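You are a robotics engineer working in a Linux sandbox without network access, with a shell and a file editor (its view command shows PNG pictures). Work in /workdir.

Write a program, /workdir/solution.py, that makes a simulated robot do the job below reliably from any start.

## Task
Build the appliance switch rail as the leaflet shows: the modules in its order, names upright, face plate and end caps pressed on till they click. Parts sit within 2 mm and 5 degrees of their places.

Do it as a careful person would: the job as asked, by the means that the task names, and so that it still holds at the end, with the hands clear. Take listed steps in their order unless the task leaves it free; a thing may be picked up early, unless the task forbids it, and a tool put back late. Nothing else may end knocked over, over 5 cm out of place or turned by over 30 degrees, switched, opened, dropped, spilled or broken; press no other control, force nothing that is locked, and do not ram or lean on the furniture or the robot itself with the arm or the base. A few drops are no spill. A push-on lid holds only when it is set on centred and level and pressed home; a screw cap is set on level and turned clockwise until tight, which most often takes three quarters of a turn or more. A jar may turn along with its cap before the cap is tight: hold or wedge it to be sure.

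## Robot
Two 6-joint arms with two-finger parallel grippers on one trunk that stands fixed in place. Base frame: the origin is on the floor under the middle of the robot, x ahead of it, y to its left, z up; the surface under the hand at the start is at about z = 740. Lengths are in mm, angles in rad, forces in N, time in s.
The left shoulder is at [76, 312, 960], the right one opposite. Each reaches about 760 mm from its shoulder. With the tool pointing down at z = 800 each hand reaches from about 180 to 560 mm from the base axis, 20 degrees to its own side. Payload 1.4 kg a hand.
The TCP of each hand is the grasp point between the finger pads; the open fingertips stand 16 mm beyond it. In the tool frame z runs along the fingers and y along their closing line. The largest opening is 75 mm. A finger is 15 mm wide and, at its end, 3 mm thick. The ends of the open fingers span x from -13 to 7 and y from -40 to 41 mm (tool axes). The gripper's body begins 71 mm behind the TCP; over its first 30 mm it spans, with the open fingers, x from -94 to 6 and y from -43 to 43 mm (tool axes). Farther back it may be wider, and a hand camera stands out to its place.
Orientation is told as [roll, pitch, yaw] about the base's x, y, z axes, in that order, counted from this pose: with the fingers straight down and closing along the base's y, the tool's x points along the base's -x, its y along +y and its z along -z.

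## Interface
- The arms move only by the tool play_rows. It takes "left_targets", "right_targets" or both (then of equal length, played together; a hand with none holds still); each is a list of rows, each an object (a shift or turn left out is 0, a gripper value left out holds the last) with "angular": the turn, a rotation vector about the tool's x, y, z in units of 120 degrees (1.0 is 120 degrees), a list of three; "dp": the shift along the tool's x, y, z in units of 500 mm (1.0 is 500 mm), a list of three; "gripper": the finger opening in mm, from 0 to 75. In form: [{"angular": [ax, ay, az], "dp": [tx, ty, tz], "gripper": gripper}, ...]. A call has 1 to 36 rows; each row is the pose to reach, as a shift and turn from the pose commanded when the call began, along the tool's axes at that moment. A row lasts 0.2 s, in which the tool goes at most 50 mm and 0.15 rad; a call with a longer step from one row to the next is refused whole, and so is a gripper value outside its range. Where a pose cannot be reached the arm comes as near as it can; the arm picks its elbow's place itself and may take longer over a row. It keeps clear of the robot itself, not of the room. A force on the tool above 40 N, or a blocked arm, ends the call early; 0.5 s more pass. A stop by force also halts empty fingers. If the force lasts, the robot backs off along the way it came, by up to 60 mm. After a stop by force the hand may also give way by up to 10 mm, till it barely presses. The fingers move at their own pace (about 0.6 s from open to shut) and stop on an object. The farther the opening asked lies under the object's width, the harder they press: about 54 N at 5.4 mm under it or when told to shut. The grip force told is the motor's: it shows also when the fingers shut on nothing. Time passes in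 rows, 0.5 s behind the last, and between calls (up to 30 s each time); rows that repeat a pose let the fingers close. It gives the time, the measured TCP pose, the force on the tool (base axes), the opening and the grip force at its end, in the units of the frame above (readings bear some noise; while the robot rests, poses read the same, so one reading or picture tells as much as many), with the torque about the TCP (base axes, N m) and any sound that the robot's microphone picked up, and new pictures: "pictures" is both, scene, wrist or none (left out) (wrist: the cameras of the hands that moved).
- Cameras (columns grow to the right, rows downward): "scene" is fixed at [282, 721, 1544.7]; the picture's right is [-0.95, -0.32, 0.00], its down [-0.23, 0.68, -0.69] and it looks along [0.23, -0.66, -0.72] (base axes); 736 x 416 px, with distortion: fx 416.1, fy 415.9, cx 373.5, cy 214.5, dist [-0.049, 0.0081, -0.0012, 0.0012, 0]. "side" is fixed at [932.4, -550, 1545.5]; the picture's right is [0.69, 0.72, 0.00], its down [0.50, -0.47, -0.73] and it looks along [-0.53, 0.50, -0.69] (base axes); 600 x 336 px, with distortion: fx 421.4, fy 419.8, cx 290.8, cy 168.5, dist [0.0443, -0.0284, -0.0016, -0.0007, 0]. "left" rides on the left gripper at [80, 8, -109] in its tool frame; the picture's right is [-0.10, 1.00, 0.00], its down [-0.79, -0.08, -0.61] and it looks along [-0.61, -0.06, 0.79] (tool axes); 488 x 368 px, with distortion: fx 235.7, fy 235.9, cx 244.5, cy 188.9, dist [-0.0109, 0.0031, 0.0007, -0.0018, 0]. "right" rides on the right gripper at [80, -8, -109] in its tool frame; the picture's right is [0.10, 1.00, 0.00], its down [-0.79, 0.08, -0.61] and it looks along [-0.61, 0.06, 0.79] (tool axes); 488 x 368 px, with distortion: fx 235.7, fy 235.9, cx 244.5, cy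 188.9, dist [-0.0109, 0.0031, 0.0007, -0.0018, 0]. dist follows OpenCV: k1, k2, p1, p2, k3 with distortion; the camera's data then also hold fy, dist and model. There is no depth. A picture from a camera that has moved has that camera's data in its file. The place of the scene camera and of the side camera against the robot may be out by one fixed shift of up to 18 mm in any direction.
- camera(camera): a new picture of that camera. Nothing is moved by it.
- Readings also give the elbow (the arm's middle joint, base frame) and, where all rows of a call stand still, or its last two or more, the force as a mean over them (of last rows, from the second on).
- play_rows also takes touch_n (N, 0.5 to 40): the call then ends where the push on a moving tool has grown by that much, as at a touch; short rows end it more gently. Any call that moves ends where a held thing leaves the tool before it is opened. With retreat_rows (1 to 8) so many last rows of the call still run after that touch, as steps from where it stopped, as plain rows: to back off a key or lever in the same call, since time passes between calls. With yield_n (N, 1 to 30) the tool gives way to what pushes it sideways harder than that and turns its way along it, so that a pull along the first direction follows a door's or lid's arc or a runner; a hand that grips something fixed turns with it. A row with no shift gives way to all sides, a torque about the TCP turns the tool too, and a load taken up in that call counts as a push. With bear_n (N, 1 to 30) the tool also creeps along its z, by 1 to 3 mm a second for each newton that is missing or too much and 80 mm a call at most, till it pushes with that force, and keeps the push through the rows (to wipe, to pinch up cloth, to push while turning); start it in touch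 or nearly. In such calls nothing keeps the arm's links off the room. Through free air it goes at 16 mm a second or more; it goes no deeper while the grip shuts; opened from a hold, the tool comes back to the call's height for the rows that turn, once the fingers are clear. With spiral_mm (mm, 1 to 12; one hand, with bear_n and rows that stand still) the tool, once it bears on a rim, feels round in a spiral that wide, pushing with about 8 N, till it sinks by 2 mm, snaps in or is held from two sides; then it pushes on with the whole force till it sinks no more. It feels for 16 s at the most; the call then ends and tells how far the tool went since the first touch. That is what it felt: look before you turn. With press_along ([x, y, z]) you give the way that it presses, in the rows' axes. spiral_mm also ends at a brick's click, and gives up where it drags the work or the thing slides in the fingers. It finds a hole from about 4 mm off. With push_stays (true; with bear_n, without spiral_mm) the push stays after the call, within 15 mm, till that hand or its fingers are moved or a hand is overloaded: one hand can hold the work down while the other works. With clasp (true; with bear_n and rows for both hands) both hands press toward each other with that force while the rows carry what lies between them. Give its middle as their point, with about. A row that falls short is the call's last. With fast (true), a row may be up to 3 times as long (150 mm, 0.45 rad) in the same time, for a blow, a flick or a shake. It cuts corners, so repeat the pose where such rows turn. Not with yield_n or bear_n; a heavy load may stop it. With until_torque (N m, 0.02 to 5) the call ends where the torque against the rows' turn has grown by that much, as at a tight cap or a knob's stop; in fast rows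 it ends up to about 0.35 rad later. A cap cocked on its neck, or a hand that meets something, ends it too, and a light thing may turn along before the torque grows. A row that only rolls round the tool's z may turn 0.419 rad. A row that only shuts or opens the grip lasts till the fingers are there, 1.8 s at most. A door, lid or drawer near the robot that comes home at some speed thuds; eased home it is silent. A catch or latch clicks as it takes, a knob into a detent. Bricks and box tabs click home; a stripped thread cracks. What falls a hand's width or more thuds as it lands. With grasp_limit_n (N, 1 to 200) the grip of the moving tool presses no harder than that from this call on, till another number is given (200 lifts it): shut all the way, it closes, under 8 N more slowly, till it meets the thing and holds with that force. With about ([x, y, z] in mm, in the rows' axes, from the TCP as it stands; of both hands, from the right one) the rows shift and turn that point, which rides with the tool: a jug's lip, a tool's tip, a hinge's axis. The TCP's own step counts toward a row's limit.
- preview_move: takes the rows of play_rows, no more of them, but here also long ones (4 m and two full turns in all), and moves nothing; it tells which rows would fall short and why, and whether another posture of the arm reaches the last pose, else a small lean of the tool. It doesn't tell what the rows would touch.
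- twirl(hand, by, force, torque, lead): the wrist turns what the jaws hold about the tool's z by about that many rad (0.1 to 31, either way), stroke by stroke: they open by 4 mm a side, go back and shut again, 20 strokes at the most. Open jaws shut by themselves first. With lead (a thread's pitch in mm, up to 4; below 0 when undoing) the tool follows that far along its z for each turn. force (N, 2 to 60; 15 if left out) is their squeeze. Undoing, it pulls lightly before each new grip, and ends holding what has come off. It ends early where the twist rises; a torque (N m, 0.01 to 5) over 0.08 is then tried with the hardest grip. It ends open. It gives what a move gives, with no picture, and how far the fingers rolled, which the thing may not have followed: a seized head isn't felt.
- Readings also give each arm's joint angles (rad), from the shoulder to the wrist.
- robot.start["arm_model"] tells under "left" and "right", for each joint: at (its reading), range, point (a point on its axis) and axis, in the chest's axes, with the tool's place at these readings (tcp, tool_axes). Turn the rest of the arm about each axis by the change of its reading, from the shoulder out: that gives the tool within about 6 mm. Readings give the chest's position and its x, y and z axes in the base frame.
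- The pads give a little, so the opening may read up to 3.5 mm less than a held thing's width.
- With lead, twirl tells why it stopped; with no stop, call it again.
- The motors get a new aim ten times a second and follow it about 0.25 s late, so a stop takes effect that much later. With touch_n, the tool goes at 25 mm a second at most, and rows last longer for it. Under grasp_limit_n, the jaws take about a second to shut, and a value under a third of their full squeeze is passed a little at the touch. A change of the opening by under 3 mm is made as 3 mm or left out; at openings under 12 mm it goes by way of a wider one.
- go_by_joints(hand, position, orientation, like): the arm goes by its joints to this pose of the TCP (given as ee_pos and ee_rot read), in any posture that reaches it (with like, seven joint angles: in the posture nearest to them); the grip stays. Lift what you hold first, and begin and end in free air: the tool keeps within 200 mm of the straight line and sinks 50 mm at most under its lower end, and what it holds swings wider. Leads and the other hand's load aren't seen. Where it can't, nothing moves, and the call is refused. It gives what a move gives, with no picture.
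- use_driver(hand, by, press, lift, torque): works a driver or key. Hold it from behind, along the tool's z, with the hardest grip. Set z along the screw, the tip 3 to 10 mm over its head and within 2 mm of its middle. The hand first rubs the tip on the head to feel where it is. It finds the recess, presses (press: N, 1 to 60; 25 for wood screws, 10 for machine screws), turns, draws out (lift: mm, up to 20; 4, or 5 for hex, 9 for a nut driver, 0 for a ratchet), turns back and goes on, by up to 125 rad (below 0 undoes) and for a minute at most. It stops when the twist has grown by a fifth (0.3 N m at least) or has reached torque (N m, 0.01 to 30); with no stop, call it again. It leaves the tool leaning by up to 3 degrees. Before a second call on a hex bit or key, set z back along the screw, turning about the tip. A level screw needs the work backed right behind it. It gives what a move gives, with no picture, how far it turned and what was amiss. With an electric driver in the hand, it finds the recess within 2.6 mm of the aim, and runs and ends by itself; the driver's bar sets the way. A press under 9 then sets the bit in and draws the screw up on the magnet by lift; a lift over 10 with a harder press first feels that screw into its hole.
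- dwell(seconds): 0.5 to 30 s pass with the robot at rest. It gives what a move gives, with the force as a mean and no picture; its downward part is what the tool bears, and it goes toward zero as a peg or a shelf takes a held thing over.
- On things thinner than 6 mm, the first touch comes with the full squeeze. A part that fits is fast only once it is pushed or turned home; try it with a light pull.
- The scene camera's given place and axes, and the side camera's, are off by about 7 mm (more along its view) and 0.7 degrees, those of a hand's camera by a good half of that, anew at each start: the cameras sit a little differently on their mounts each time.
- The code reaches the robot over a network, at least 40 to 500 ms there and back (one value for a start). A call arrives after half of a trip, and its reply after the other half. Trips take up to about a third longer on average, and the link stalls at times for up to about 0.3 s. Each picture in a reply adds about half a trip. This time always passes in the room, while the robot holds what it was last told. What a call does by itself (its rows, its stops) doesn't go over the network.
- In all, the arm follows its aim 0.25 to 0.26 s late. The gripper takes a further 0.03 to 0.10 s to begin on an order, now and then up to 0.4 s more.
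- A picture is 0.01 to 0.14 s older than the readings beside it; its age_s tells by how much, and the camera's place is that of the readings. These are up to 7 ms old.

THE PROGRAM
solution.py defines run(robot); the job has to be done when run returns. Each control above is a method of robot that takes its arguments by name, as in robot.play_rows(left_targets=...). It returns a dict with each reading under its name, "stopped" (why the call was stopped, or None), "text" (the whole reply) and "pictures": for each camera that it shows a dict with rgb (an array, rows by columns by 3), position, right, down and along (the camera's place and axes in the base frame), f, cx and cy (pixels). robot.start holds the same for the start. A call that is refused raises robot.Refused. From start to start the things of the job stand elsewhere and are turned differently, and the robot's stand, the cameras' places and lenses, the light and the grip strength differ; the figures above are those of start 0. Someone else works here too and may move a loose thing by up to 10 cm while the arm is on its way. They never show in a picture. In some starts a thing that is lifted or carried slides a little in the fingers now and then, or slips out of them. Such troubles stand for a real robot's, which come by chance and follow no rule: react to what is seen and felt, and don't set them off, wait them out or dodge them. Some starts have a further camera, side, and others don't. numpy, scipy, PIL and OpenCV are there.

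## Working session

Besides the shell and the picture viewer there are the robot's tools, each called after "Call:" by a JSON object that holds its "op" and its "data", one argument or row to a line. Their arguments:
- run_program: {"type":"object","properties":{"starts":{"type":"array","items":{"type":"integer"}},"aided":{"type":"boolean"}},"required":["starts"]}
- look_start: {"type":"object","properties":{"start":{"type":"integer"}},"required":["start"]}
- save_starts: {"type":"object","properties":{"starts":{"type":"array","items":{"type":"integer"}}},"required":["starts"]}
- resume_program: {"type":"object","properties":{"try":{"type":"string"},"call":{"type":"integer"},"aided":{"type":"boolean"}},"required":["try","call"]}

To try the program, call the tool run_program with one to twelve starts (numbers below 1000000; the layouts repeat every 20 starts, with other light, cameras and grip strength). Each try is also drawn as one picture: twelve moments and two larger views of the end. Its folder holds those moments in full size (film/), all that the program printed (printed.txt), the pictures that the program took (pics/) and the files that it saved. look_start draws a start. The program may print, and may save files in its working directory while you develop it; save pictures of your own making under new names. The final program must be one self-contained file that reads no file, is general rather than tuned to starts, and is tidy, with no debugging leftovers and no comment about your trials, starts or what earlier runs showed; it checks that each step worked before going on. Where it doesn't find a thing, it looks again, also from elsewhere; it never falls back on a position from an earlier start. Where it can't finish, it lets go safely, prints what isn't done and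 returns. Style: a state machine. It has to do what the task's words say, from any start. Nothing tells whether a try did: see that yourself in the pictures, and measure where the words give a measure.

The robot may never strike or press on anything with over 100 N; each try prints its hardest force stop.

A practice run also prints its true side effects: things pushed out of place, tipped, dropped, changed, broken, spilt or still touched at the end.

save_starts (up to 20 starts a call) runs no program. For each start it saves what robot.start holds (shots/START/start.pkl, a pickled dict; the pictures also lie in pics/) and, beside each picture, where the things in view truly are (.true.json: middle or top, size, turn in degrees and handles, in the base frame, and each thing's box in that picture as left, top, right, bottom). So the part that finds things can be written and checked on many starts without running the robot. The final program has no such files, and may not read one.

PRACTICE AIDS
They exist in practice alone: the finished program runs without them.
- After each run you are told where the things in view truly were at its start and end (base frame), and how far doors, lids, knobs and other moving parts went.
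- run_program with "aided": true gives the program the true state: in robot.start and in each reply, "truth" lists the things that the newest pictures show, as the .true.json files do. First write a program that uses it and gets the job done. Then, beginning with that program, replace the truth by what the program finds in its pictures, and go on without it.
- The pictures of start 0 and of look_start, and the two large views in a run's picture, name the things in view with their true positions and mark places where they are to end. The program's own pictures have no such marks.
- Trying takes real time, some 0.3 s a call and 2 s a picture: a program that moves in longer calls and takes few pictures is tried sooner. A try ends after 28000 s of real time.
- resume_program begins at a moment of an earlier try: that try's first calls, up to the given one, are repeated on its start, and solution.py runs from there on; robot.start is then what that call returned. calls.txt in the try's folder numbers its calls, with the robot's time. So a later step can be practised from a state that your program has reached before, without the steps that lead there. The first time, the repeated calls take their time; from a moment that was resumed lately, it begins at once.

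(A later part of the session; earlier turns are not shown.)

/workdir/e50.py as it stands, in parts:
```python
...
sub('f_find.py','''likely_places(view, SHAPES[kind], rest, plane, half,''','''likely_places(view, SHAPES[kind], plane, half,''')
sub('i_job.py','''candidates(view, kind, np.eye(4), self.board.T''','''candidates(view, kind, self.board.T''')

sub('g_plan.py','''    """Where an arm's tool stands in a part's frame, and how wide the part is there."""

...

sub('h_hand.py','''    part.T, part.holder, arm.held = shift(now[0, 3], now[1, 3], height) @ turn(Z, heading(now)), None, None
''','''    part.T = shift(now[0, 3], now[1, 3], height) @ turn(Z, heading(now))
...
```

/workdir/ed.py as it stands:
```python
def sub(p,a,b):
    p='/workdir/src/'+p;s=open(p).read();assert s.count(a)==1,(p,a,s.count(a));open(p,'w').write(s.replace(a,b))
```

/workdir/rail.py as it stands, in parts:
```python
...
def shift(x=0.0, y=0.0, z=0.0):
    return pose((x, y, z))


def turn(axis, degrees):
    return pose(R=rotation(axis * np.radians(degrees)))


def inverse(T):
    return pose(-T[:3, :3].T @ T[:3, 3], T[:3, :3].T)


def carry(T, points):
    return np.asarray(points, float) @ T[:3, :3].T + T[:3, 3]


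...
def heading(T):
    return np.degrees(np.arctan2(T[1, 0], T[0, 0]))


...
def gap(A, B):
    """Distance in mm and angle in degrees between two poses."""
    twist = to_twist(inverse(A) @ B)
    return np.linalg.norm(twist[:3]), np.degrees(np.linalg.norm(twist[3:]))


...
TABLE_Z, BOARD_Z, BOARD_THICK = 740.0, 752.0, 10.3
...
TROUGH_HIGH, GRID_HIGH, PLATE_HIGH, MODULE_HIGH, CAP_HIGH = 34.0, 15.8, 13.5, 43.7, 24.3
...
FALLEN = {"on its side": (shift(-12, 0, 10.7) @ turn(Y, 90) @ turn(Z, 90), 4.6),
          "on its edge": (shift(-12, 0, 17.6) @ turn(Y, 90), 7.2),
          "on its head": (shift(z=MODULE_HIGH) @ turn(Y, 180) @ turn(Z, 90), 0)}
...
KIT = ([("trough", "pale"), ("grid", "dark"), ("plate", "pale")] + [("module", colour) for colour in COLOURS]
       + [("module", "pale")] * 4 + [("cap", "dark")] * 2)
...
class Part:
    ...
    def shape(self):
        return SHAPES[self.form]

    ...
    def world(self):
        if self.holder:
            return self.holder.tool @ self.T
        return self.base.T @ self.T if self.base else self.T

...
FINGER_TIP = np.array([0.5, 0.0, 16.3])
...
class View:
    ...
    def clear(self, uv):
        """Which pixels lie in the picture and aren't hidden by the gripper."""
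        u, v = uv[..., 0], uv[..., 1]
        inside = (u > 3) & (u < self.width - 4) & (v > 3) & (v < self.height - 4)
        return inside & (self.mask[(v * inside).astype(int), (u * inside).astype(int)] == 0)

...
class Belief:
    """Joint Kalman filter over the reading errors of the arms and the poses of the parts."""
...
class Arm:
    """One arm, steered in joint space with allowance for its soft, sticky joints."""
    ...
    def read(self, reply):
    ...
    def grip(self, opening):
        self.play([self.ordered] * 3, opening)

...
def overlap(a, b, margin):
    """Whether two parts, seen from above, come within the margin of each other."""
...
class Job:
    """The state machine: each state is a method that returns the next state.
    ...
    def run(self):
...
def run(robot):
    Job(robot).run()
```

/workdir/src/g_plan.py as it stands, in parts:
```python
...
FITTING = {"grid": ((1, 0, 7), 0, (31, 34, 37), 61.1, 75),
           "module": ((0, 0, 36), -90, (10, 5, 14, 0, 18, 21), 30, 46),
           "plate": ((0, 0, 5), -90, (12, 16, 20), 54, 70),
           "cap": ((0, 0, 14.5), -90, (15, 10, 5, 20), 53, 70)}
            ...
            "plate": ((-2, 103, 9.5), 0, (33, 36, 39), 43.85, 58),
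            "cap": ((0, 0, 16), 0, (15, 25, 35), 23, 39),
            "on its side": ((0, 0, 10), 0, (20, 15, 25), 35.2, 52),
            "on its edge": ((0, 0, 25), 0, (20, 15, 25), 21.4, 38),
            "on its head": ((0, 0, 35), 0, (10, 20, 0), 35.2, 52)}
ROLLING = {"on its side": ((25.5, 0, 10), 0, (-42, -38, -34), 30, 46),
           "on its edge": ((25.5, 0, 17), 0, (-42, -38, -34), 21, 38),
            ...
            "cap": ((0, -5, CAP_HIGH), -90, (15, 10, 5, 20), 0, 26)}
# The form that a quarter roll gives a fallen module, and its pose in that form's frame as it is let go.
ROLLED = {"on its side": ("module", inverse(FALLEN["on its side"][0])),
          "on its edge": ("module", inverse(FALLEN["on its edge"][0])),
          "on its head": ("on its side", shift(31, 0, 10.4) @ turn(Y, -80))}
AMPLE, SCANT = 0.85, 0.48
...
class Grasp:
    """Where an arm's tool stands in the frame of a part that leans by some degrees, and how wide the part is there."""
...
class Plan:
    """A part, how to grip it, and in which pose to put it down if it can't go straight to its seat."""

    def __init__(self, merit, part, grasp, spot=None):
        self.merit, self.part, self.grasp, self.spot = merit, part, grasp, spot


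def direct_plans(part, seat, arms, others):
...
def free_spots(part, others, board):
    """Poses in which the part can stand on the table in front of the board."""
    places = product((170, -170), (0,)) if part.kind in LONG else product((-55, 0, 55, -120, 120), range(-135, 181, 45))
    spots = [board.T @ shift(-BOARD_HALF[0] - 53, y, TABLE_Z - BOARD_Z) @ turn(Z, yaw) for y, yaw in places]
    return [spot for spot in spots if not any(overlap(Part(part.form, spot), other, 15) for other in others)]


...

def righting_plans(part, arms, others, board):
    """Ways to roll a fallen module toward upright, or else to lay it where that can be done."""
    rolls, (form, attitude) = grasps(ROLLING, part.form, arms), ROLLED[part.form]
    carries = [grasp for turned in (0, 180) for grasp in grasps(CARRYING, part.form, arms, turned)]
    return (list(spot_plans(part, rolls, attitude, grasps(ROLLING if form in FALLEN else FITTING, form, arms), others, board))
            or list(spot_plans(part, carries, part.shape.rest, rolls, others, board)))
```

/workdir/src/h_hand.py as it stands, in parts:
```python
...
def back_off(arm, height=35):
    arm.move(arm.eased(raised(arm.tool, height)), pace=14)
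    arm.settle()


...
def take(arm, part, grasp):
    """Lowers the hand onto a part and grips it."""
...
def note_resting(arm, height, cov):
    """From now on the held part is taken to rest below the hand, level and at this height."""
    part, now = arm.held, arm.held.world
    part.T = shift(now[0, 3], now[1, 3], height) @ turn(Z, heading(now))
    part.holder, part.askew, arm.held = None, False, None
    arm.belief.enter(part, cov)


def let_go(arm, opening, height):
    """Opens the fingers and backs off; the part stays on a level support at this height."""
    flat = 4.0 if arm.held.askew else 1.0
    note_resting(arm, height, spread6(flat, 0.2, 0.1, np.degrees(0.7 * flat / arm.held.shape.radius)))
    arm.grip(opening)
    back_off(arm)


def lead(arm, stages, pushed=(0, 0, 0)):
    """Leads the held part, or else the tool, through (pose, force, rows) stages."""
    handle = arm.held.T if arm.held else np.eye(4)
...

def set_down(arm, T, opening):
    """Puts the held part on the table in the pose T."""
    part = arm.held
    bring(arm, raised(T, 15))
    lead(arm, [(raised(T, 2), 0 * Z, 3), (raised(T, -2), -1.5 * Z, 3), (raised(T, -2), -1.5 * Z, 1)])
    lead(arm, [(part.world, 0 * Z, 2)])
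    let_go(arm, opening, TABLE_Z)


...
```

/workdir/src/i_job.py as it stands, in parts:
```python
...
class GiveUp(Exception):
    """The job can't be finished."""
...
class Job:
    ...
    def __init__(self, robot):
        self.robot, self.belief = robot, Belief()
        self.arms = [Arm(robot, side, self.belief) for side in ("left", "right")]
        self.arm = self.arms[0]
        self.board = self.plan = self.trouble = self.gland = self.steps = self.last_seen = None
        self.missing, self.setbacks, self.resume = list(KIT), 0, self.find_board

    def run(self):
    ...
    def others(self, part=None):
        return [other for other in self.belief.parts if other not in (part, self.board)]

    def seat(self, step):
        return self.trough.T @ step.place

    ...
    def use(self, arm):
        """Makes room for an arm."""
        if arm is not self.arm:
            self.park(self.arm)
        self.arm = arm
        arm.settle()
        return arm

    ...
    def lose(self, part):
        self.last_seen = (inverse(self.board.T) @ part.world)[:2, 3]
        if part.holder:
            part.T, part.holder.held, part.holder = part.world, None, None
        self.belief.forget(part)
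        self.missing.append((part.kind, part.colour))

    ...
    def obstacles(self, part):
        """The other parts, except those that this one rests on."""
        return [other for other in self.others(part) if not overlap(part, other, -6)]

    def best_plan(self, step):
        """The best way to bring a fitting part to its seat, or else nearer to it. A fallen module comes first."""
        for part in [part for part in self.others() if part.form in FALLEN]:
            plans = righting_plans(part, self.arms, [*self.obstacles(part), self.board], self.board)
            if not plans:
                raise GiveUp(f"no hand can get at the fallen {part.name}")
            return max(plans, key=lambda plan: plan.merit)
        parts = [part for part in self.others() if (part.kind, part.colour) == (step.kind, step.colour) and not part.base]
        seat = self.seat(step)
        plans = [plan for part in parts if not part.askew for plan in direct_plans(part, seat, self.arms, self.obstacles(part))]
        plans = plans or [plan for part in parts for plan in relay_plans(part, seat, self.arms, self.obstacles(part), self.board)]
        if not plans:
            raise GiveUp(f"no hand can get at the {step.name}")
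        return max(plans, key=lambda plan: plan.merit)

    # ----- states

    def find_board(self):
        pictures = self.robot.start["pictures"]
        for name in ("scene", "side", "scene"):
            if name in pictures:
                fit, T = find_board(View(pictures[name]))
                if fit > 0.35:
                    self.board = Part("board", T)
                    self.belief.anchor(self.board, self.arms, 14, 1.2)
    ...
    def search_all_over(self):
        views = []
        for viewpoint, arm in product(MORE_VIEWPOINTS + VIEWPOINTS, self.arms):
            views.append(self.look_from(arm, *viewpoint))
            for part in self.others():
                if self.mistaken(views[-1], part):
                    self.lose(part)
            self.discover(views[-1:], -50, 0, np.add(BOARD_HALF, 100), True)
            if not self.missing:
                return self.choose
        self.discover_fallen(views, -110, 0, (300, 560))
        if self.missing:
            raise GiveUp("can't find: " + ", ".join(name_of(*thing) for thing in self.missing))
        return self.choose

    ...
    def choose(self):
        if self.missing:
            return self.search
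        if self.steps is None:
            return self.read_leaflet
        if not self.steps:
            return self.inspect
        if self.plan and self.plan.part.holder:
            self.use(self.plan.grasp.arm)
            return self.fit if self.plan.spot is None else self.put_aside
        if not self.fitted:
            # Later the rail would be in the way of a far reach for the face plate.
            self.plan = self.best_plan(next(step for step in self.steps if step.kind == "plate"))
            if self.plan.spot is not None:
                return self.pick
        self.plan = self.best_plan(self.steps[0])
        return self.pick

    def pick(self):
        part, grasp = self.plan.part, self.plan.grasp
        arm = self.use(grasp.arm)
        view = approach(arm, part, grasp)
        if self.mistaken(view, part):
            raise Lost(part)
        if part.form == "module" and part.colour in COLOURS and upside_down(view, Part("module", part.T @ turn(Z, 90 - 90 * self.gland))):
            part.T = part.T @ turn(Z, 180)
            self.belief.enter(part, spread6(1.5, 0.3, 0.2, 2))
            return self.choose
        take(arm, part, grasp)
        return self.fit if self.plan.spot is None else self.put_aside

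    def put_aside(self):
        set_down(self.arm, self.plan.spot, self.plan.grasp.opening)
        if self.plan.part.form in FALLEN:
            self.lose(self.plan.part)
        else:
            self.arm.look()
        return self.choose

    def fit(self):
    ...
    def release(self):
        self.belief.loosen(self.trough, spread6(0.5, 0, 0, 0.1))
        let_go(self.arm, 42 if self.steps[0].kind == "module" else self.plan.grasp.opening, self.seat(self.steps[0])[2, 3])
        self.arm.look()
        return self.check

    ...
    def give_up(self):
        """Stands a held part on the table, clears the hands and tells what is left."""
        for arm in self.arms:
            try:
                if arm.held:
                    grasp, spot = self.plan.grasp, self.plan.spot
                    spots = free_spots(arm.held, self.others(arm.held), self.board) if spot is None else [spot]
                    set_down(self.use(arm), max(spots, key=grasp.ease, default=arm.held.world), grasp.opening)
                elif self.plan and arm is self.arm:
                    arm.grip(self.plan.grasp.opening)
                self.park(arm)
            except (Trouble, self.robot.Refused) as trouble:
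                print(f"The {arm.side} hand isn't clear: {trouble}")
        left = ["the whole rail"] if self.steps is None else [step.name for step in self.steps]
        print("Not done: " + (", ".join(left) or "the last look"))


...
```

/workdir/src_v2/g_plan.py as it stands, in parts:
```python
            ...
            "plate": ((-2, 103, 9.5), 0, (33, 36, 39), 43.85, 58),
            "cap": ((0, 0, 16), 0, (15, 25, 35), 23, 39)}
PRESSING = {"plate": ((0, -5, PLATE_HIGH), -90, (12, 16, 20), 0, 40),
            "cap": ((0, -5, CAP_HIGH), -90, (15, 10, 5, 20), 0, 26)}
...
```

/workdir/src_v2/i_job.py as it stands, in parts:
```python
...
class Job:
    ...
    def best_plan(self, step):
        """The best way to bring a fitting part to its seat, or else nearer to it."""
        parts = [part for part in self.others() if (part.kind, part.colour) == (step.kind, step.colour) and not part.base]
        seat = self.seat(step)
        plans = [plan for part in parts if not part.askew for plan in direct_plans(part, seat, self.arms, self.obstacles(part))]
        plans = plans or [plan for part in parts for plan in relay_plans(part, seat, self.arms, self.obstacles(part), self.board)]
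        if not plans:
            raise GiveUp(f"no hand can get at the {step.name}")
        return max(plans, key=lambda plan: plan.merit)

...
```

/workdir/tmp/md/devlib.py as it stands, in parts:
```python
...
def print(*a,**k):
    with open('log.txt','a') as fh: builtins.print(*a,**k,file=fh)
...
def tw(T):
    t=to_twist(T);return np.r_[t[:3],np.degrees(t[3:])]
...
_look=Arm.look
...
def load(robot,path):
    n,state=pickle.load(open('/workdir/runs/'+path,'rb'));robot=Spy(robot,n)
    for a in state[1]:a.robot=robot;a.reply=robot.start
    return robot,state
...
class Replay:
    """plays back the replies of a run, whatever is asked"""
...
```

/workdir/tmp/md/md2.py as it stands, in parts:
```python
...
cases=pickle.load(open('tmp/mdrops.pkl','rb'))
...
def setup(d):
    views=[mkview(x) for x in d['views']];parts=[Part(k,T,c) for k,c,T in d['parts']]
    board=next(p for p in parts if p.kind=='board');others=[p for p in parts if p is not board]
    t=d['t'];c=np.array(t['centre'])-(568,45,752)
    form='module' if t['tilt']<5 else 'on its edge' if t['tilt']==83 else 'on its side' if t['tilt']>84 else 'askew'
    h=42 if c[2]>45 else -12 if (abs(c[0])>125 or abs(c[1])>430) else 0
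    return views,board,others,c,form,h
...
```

View /workdir/tmp/m.jpg

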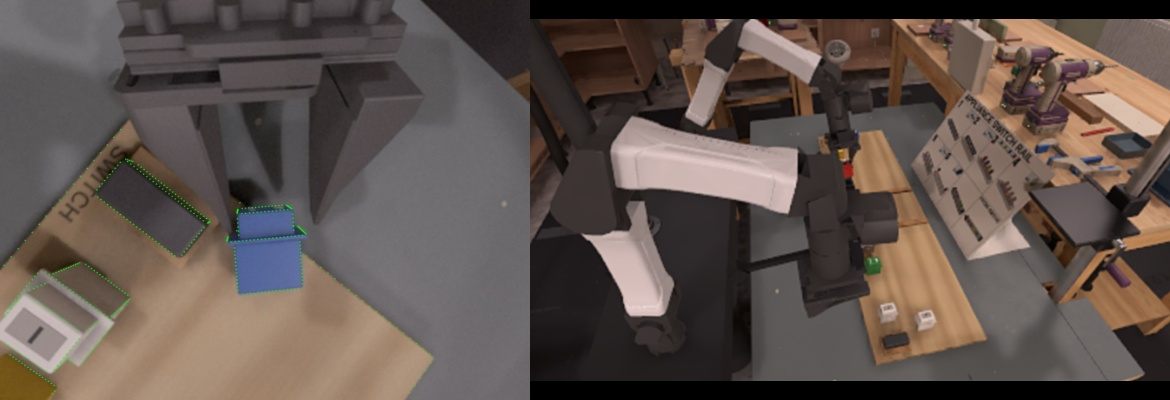

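```bash
cd /workdir && cat > rp2.py <<'E'
import sys
from devlib import *
import devlib,rail
RUN,lo,hi=sys.argv[1],int(sys.argv[2]),int(sys.argv[3])
rb=Replay(RUN);job=Job(rb)
def look(self,*a,**k):
    v=devlib._look(self,*a,**k)
    if lo<=rb.n<=hi and job.plan:
        p=job.plan.part
        print(rb.n,'tip in part',carry(inverse(p.world)@self.tool,FINGER_TIP),'goal',job.plan.grasp.tip,'rot',tw(inverse(p.world@job.plan.grasp.T)@self.tool)[3:],'load',self.load*1000,'sag',self.sag*1000)
    if rb.n>hi:raise SystemExit
    return v
Arm.look=look
job.run()
E
python rp2.py 051_start5012 115 140
```

```text
Setback: the left arm was stopped: stopped in row 6 (left hand): the held thing left the tool; the commanded pose is now the measured one
116 tip in part [26.1  0.2 49.1] goal [25.5  0.  10. ] rot [ 0.7  0.1 -0.4] load [ 0.   3.1  0.  -0.1  0.   2.6] sag [-0.1 -2.  -1.6 -2.2 -0.9 -0.1]
118 tip in part [27.3 -1.  36. ] goal [25.5  0.  10. ] rot [ 0.2 -0.2 -0.2] load [-1.3  6.7 -9.4  9.2  0.  -8.3] sag [-0.6  0.7 -5.4  1.5 -0.9 -3.4]
120 tip in part [25.4 -3.1 15.2] goal [25.5  0.  10. ] rot [0.3 0.4 0.4] load [  0.    2.2   0.  -11.6   1.4   0. ] sag [-0.1  1.6 -0.3 -3.2  2.7 -1.3]
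122 tip in part [25.1 -4.3 13.1] goal [25.5  0.  10. ] rot [1.  0.4 0.4] load [2.2 2.  1.9 0.1 6.7 0. ] sag [ 0.7  2.4  0.5  3.   5.4 -2.6]
124 tip in part [25.  -4.3 13. ] goal [25.5  0.  10. ] rot [0.7 0.3 0.4] load [ 0.4  0.   0.   2.5  5.  -0.8] sag [ 0.9  1.8  5.   4.   7.4 -2.9]
126 tip in part [25.1 -4.3 13.1] goal [25.5  0.  10. ] rot [0.8 0.4 0.4] load [ 0.7  1.   5.6 10.3  5.  -3. ] sag [ 1.2  2.2  7.3  8.2  9.4 -4.1]
Setback: the left hand doesn't get into place with the blue module
130 tip in part [29.4  1.6 41.1] goal [25.5  0.  10. ] rot [-0.4 -0.3 -0.3] load [-0.3  0.   0.   0.  -5.1  0.4] sag [ 0.5 -1.   1.6  3.3  3.5 -1.4]
132 tip in part [25.8 -2.3 15.3] goal [25.5  0.  10. ] rot [0.2 0.1 0. ] load [ 1.1  8.   0.  -6.7  0.   0. ] sag [ 1.   2.2  3.1  0.7  4.7 -2.6]
134 tip in part [24.5 -2.6 15.5] goal [25.5  0.  10. ] rot [0.5 0.8 0.4] load [ 1.6  4.   3.9  0.  12.6  0. ] sag [ 1.6  3.8  4.7  1.5  9.7 -1.9]
136 tip in part [24.3 -2.3 15.4] goal [25.5  0.  10. ] rot [0.5 0.9 0.2] load [ 0.3  4.2  2.7  1.3 13.5  0. ] sag [ 1.7  5.5  5.8  2.  15.1 -2.7]
138 tip in part [24.3 -2.2 15.5] goal [25.5  0.  10. ] rot [0.4 0.8 0.2] load [ 0.   5.5  0.9  3.3 11.2 -2.4] sag [ 1.7  7.7  6.1  3.3 19.6 -3.6]
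Setback: the left hand doesn't get into place with the blue module
```

```bash
cd /workdir && python - <<'E'
from ed import sub
sub('g_plan.py','''            "cap": ((0, 0, 16), 0, (15, 25, 35), 23, 39),
            "on its side": ((0, 0, 10), 0, (20, 15, 25), 35.2, 52),
            "on its edge": ((0, 0, 25), 0, (20, 15, 25), 21.4, 38),
            "on its head": ((0, 0, 35), 0, (10, 20, 0), 35.2, 52)}
''','''            "cap": ((0, 0, 16), 0, (15, 25, 35), 23, 39)}
''')
sub('g_plan.py','''# The form that a quarter roll''','''# The fingertips' place, the hand's yaw and the width for carrying a fallen module in two ways.
FETCHING = {"on its side": (((-4, 0, 12), 0, 35.2), ((9.85, 0, 11), 90, MODULE_HIGH)),
            "on its edge": (((-4, 0, 26), 0, 21.4), ((9.85, 0, 18), 90, MODULE_HIGH)),
            "on its head": (((0, 0, 35), 0, 35.2), ((0, 0, 35), 90, 21.4))}
# The form that a quarter roll''')
sub('g_plan.py','''    """A part, how to grip it, and in which pose to put it down if it can't go straight to its seat."""

    def __init__(self, merit, part, grasp, spot=None):
        self.merit, self.part, self.grasp, self.spot = merit, part, grasp, spot
''','''    """A part, how to grip it, and in which pose to put it down if it can't go straight to its seat."""

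    def __init__(self, merit, part, grasp, spot=None):
        self.merit, self.part, self.grasp, self.spot = merit, part, grasp, spot
        self.rolls = False
''')
s=open('src/g_plan.py').read()
i=s.index('def righting_plans')
s=s[:i]+'''def fetching_plans(part, arms, others, board):
    """Ways to lay a fallen module where it can be rolled."""
    firsts = [Grasp(arm, np.array(tip), yaw + turned, tilt, 0, width, width + 17, tilt / 400)
              for arm, (tip, yaw, width), turned, tilt in product(arms, FETCHING[part.form], (0, 180), (10, 20, 30, 40))]
    return spot_plans(part, firsts, part.shape.rest, grasps(ROLLING, part.form, arms), others, board)


def rolling_plans(part, arms, others, board):
    """Ways to give a fallen module a quarter roll toward upright. The hand comes in low, so it needs the open table."""
    form, attitude = ROLLED[part.form]
    firsts = grasps(ROLLING, part.form, arms) if part.T[2, 3] < TABLE_Z + 5 else []
    for plan in spot_plans(part, firsts, attitude, grasps(ROLLING if form in FALLEN else FITTING, form, arms), others, board):
        plan.merit, plan.rolls = plan.merit + AMPLE, True
        yield plan


'''
open('src/g_plan.py','w').write(s)
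sub('h_hand.py','''    part.T = shift(now[0, 3], now[1, 3], height) @ turn(Z, heading(now))
''','''    part.T = shift(now[0, 3], now[1, 3], height) @ turn(Z, heading(now)) @ part.shape.rest
''')
sub('h_hand.py','''    arm.grip(opening)
    back_off(arm)


def lead(''','''    arm.grip(opening)
    back_off(arm)
    arm.look()


def lead(''')
sub('h_hand.py','''def set_down(arm, T, opening):
    """Puts the held part on the table in the pose T."""
    part = arm.held
''','''def set_down(arm, plan):
    """Puts the held part on its spot on the table."""
    part, T = arm.held, plan.spot
''')
sub('h_hand.py','''    let_go(arm, opening, TABLE_Z)
''','''    part.askew |= part.form in FALLEN
    if plan.rolls:
        part.form, attitude = ROLLED[part.form]
        part.T = part.T @ inverse(attitude)
    let_go(arm, plan.grasp.opening, TABLE_Z)
''')
sub('i_job.py','''        set_down(self.arm, self.plan.spot, self.plan.grasp.opening)
        if self.plan.part.form in FALLEN:
            self.lose(self.plan.part)
        else:
            self.arm.look()
        return self.choose
''','''        set_down(self.arm, self.plan)
        return self.choose
''')
sub('i_job.py','''self.seat(self.steps[0])[2, 3])
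        self.arm.look()
''','''self.seat(self.steps[0])[2, 3])
''')
sub('i_job.py','''                    grasp, spot = self.plan.grasp, self.plan.spot
                    spots = free_spots(arm.held, self.others(arm.held), self.board) if spot is None else [spot]
                    set_down(self.use(arm), max(spots, key=grasp.ease, default=arm.held.world), grasp.opening)
''','''                    if self.plan.spot is None:
                        spots = free_spots(arm.held, self.others(arm.held), self.board)
                        self.plan.spot = max(spots, key=self.plan.grasp.ease, default=arm.held.world)
                    set_down(self.use(arm), self.plan)
''')
sub('i_job.py','''        """The best way to bring a fitting part to its seat, or else nearer to it. A fallen module comes first."""
        for part in [part for part in self.others() if part.form in FALLEN]:
            plans = righting_plans(part, self.arms, [*self.obstacles(part), self.board], self.board)
            if not plans:
                raise GiveUp(f"no hand can get at the fallen {part.name}")
            return max(plans, key=lambda plan: plan.merit)
''','''        """The best way to bring a fitting part to its seat, or else nearer to it."""
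''')
sub('i_job.py','''    # ----- states
''','''    def righting_plan(self, part):
        """The next move that helps to stand a fallen module up; after setbacks, other grasps get their turn."""
        setting = self.arms, [*self.obstacles(part), self.board], self.board
        plans = [*rolling_plans(part, *setting), *fetching_plans(part, *setting)]
        if not plans:
            raise GiveUp(f"no hand can get at the fallen {part.name}")
        fresh = [plan for plan in plans if all(sum(gap(part.T @ plan.grasp.T, T)) > 30 for T in self.balked)]
        return max(fresh or plans, key=lambda plan: plan.merit)

    # ----- states
''')
sub('i_job.py','''        if not self.fitted:
            # Later''','''        for part in self.others():
            if part.form in FALLEN:
                self.plan = self.righting_plan(part)
                return self.pick
        if not self.fitted:
            # Later''')
sub('i_job.py','''        self.missing, self.setbacks, self.resume = list(KIT), 0, self.find_board
''','''        self.missing, self.setbacks, self.balked, self.resume = list(KIT), 0, [], self.find_board
''')
sub('i_job.py','''        take(arm, part, grasp)
        return''','''        self.balked.append(part.T @ grasp.T)
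        take(arm, part, grasp)
        self.balked.clear()
        return''')
E
./build.sh; cat > pl1.py <<'E'
from md2 import *
import time
res=pickle.load(open('tmp/md4.pkl','rb'))
class R:pass
r=R();r.start=pickle.load(open('shots/0/start.pkl','rb'))
b=Belief();A=[Arm(r,s,b) for s in('left','right')]
n=0
for i,(found,t) in res.items():
    d=cases[i];views,board,others,c,form,h=setup(d)
    found=[p for p in found if np.linalg.norm(carry(inverse(board.T)@p.T,p.shape.centre)[:2]-c[:2])<30]
    if not found:continue
    p=max(found,key=lambda p:p.match)
    if p.form not in FALLEN:continue
    M=shift(568,45,752)@inverse(board.T)
    for q in others+[p,board]:q.T=M@q.T
    obs=[o for o in others if not overlap(p,o,-6)]+[board];t=time.process_time()
    ro=list(rolling_plans(p,A,obs,board));fe=list(fetching_plans(p,A,obs,board))
    best=max(ro+fe,key=lambda x:x.merit,default=None);n+=1
    if not best or best.merit<1.2:print(i,p.form,p.T[:3,3].round(),round(heading(p.T)),len(ro),len(fe),best and round(best.merit,2),f'{time.process_time()-t:.1f}s')
print(n)
E
python pl1.py
```

```text
35 on its side [669.  68. 753.] 110 0 0 None 0.1s
53 on its edge [701. 137. 740.] 8 0 0 None 0.2s
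54 on its side [645.  68. 752.] -118 0 5 1.04 0.3s
39
```

```bash
cd /workdir; ls; wc -l src/*.py rail.py solution.py; cmp solution.py final_v2.py && echo same_as_v2; cat build.sh; cat dl2.sh
```

```text
__pycache__
a1.py
a2.py
a3.py
ak1.py
ak2.py
ak3.py
ak4.py
ak5.py
build.sh
c1.py
c2.py
c3.py
c4.py
ck1.py
ck2.py
ck3.py
ck4.py
dev.py
dev_solution.py
devlib.py
dl.sh
dl2.sh
drop_solution.py
drop_solution2.py
droplib.py
dv.py
dv2.py
e50.py
ed.py
f1.py
f2.py
final_v1.py
final_v2.py
g1.py
g2.py
g3.py
g4.py
g5.py
id1.py
id2.py
kin.py
lf1.py
lf10.py
lf11.py
lf2.py
lf3.py
lf4.py
lf5.py
lf6.py
lf7.py
lf8.py
lf9.py
lg.sh
mc1.py
md1.py
md2.py
md3.py
md4.py
md5.py
mdrop2_solution.py
mdrop_solution.py
mkev.py
mklf.py
mksv.py
mont.py
ms1.py
mv1.py
ok.py
pics
pl1.py
r1.py
rail.py
refil.py
rep.py
rfall.sh
rot.py
rp2.py
runs
shots
sl.py
snd.sh
so.py
solution.py
src
src_v1
src_v2
start0
summ.py
surv.py
sv1.py
sv2.py
sv3.py
sv4.py
sv5.py
sv6.py
sv7.py
t1.py
t10.py
t11.py
t12.py
t13.py
t2.py
t3.py
t4.py
t5.py
t6.py
t7.py
t8.py
t9.py
tk1.py
tk2.py
tk3.py
tmp
trk.py
v
wb0.py
wb1.py
wb2.py
wb3.py
wb4.py
wm.py
   101 src/a_geom.py
   170 src/b_kit.py
   267 src/c_view.py
   183 src/d_belief.py
   244 src/e_arm.py
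   221 src/f_find.py
   133 src/g_plan.py
   206 src/h_hand.py
   398 src/i_job.py
  1923 rail.py
  1828 solution.py
  5674 total
same_as_v2
#!/bin/sh
cd /workdir; cat src/*.py > rail.py
for d in runs/$1*; do echo "== $d"; sed -n '/DROPPED/,$p' $d/log.txt | grep -E "DROPPED|FALLEN|plan |TROUBLE|STOPPED|ENOUGH|give_up|after|search_all" | grep -v "on purpose" | sed 's/cpu.*//; s/merit/m/; s/cost [0-9.]*//; s/  */ /g; s/np.float64//g; s/array//g' | awk '/DROPPED/{on=1} on{print} /after/{on=0}' | cut -c1-150; grep -E "Giving|Traceback|Error" $d/printed.txt; done
```

```bash
cd /workdir; cat mdrop2_solution.py; echo ------; cat droplib.py | head -120; ls runs | tail -15
```

```text
import sys;sys.path.insert(0,'/workdir')
from droplib import *
import droplib
Job.look_from=droplib._lf
_ff=rail.find_fallen
def ff(views,colour,plane,half,parts):
    p=_ff(views,colour,plane,half,parts);key='fuse' if colour=='pale' else colour
    c=p and carry(p.T,p.shape.centre)
    tr=[(t['centre'],t['tilt']) for t in D['rb']().last.get('truth') or [] if key in t['name'] and (t['tilt']>4 or colour!='pale')]
    print('   FALLEN',p and (p.form,c.round(),round(heading(p.T)),round(p.match,2)),'TRUTH',tr);return p
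rail.find_fallen=ff
_init=Job.__init__
def init(s,robot):
    _init(s,robot);D['rb']=lambda:s.robot
Job.__init__=init
def run(robot):
    done=set()
    def want(part,rng):
        if part.kind=='cap' or part.kind=='plate' and len(done):raise Enough
        if part.kind=='module':
            job=D['job'];k=len(job.steps)
            if k in done:return
            done.add(k)
            if rng.random()<.45:return (6,18)
    _c=DevJob.choose
    def choose(s):
        D['job']=s;D['rb']=lambda:s.robot;return _c(s)
    DevJob.choose=choose
    drop_run(robot,want)
------
"""practice only: lets go of a part on purpose in mid-carry"""
from devlib import *
import devlib,rail
class Enough(Exception):pass
D=dict(want=None,rng=None,n=0,views=[])
_bring=rail.bring
def bring(arm,T):
    part=arm.held;spec=D['want'](part,D['rng'])
    if spec is None:return _bring(arm,T)
    lo,hi=spec;follow=arm.follow
    def cut(poses,forces=None,grip=None):
        del arm.follow
        top=min(hi,len(poses)-3)
        k=int(D['rng'].integers(min(lo,top),top+1));w=min(75,arm.opening+D['rng'].choice([4,6,10]))
        poses=list(poses[:k+3]);play=arm.robot.play_rows
        def rows(**kw):
            key=arm.side+'_targets';r=kw[key];i=len(r)-min(3,len(r)-1)
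            kw[key]=[dict(x,gripper=float(w if j>=i else 0)) for j,x in enumerate(r)]
            return play(**kw)
        arm.robot.play_rows=rows
        try:arm.follow(poses)
        except Trouble:pass
        finally:del arm.robot.play_rows
        arm.grip(0);D['n']+=1;D['views']=[]
        print(f'   DROPPED {part.name} row {k} w {w:.0f}')
        raise Trouble('dropped on purpose')
    arm.follow=cut
    return _bring(arm,T)
rail.bring=bring
_lf=Job.look_from
def look_from(s,*a):
    v=_lf(s,*a)
    if D['n'] and s.missing and len(D['views'])<6:
        D['views'].append(v)
        names={'plate':'plate','grid':'grid','cap':'cap'}
        k,c=s.missing[0];key=names.get(k) or ('fuse' if c=='pale' else c)
        tr=[t for t in s.robot.last.get('truth') or [] if key in t['name']]
        if tr:D['truth']=tr
        if len(D['views'])==1:print('   TRUTH',[(t['centre'],t['yaw']+90,t['tilt']) for t in tr])
        parts=[(p.kind,p.colour,p.world.copy()) for p in s.belief.parts]
        vs=[dict(rgb=x.rgb,focal=x.focal,centre=x.centre,dist=x.dist,T=x.T,mask=x.mask,wood=x.wood_tint) for x in D['views']]
        pickle.dump(dict(views=vs,parts=parts,missing=list(s.missing),last=s.last_seen,truth=D.get('truth')),open(f'drop{D["n"]:02d}.pkl','wb'))
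    return v
Job.look_from=look_from
_fa=rail.find_askew
def fa(views,kind,colour,plane,parts):
    p=_fa(views,kind,colour,plane,parts)
    print('   ASKEW',p and (tw(p.T@pose(p.shape.centre)),round(p.match,2)));return p
rail.find_askew=fa
def drop_run(robot,want,ck=None):
    D.update(want=want,rng=np.random.default_rng(int(abs(robot.start['left_ee_pos'][0])*1000+abs(robot.start['right_ee_pos'][1])*77)))
    try:dev_run(robot,ck)
    except Enough:print('ENOUGH')
049_start4041
049_start4042
049_start4043
050_start5000
050_start5001
050_start5002
050_start5003
050_start5004
050_start5005
050_start5006
050_start5007
051_start5010
051_start5011
051_start5012
051_start5013
```

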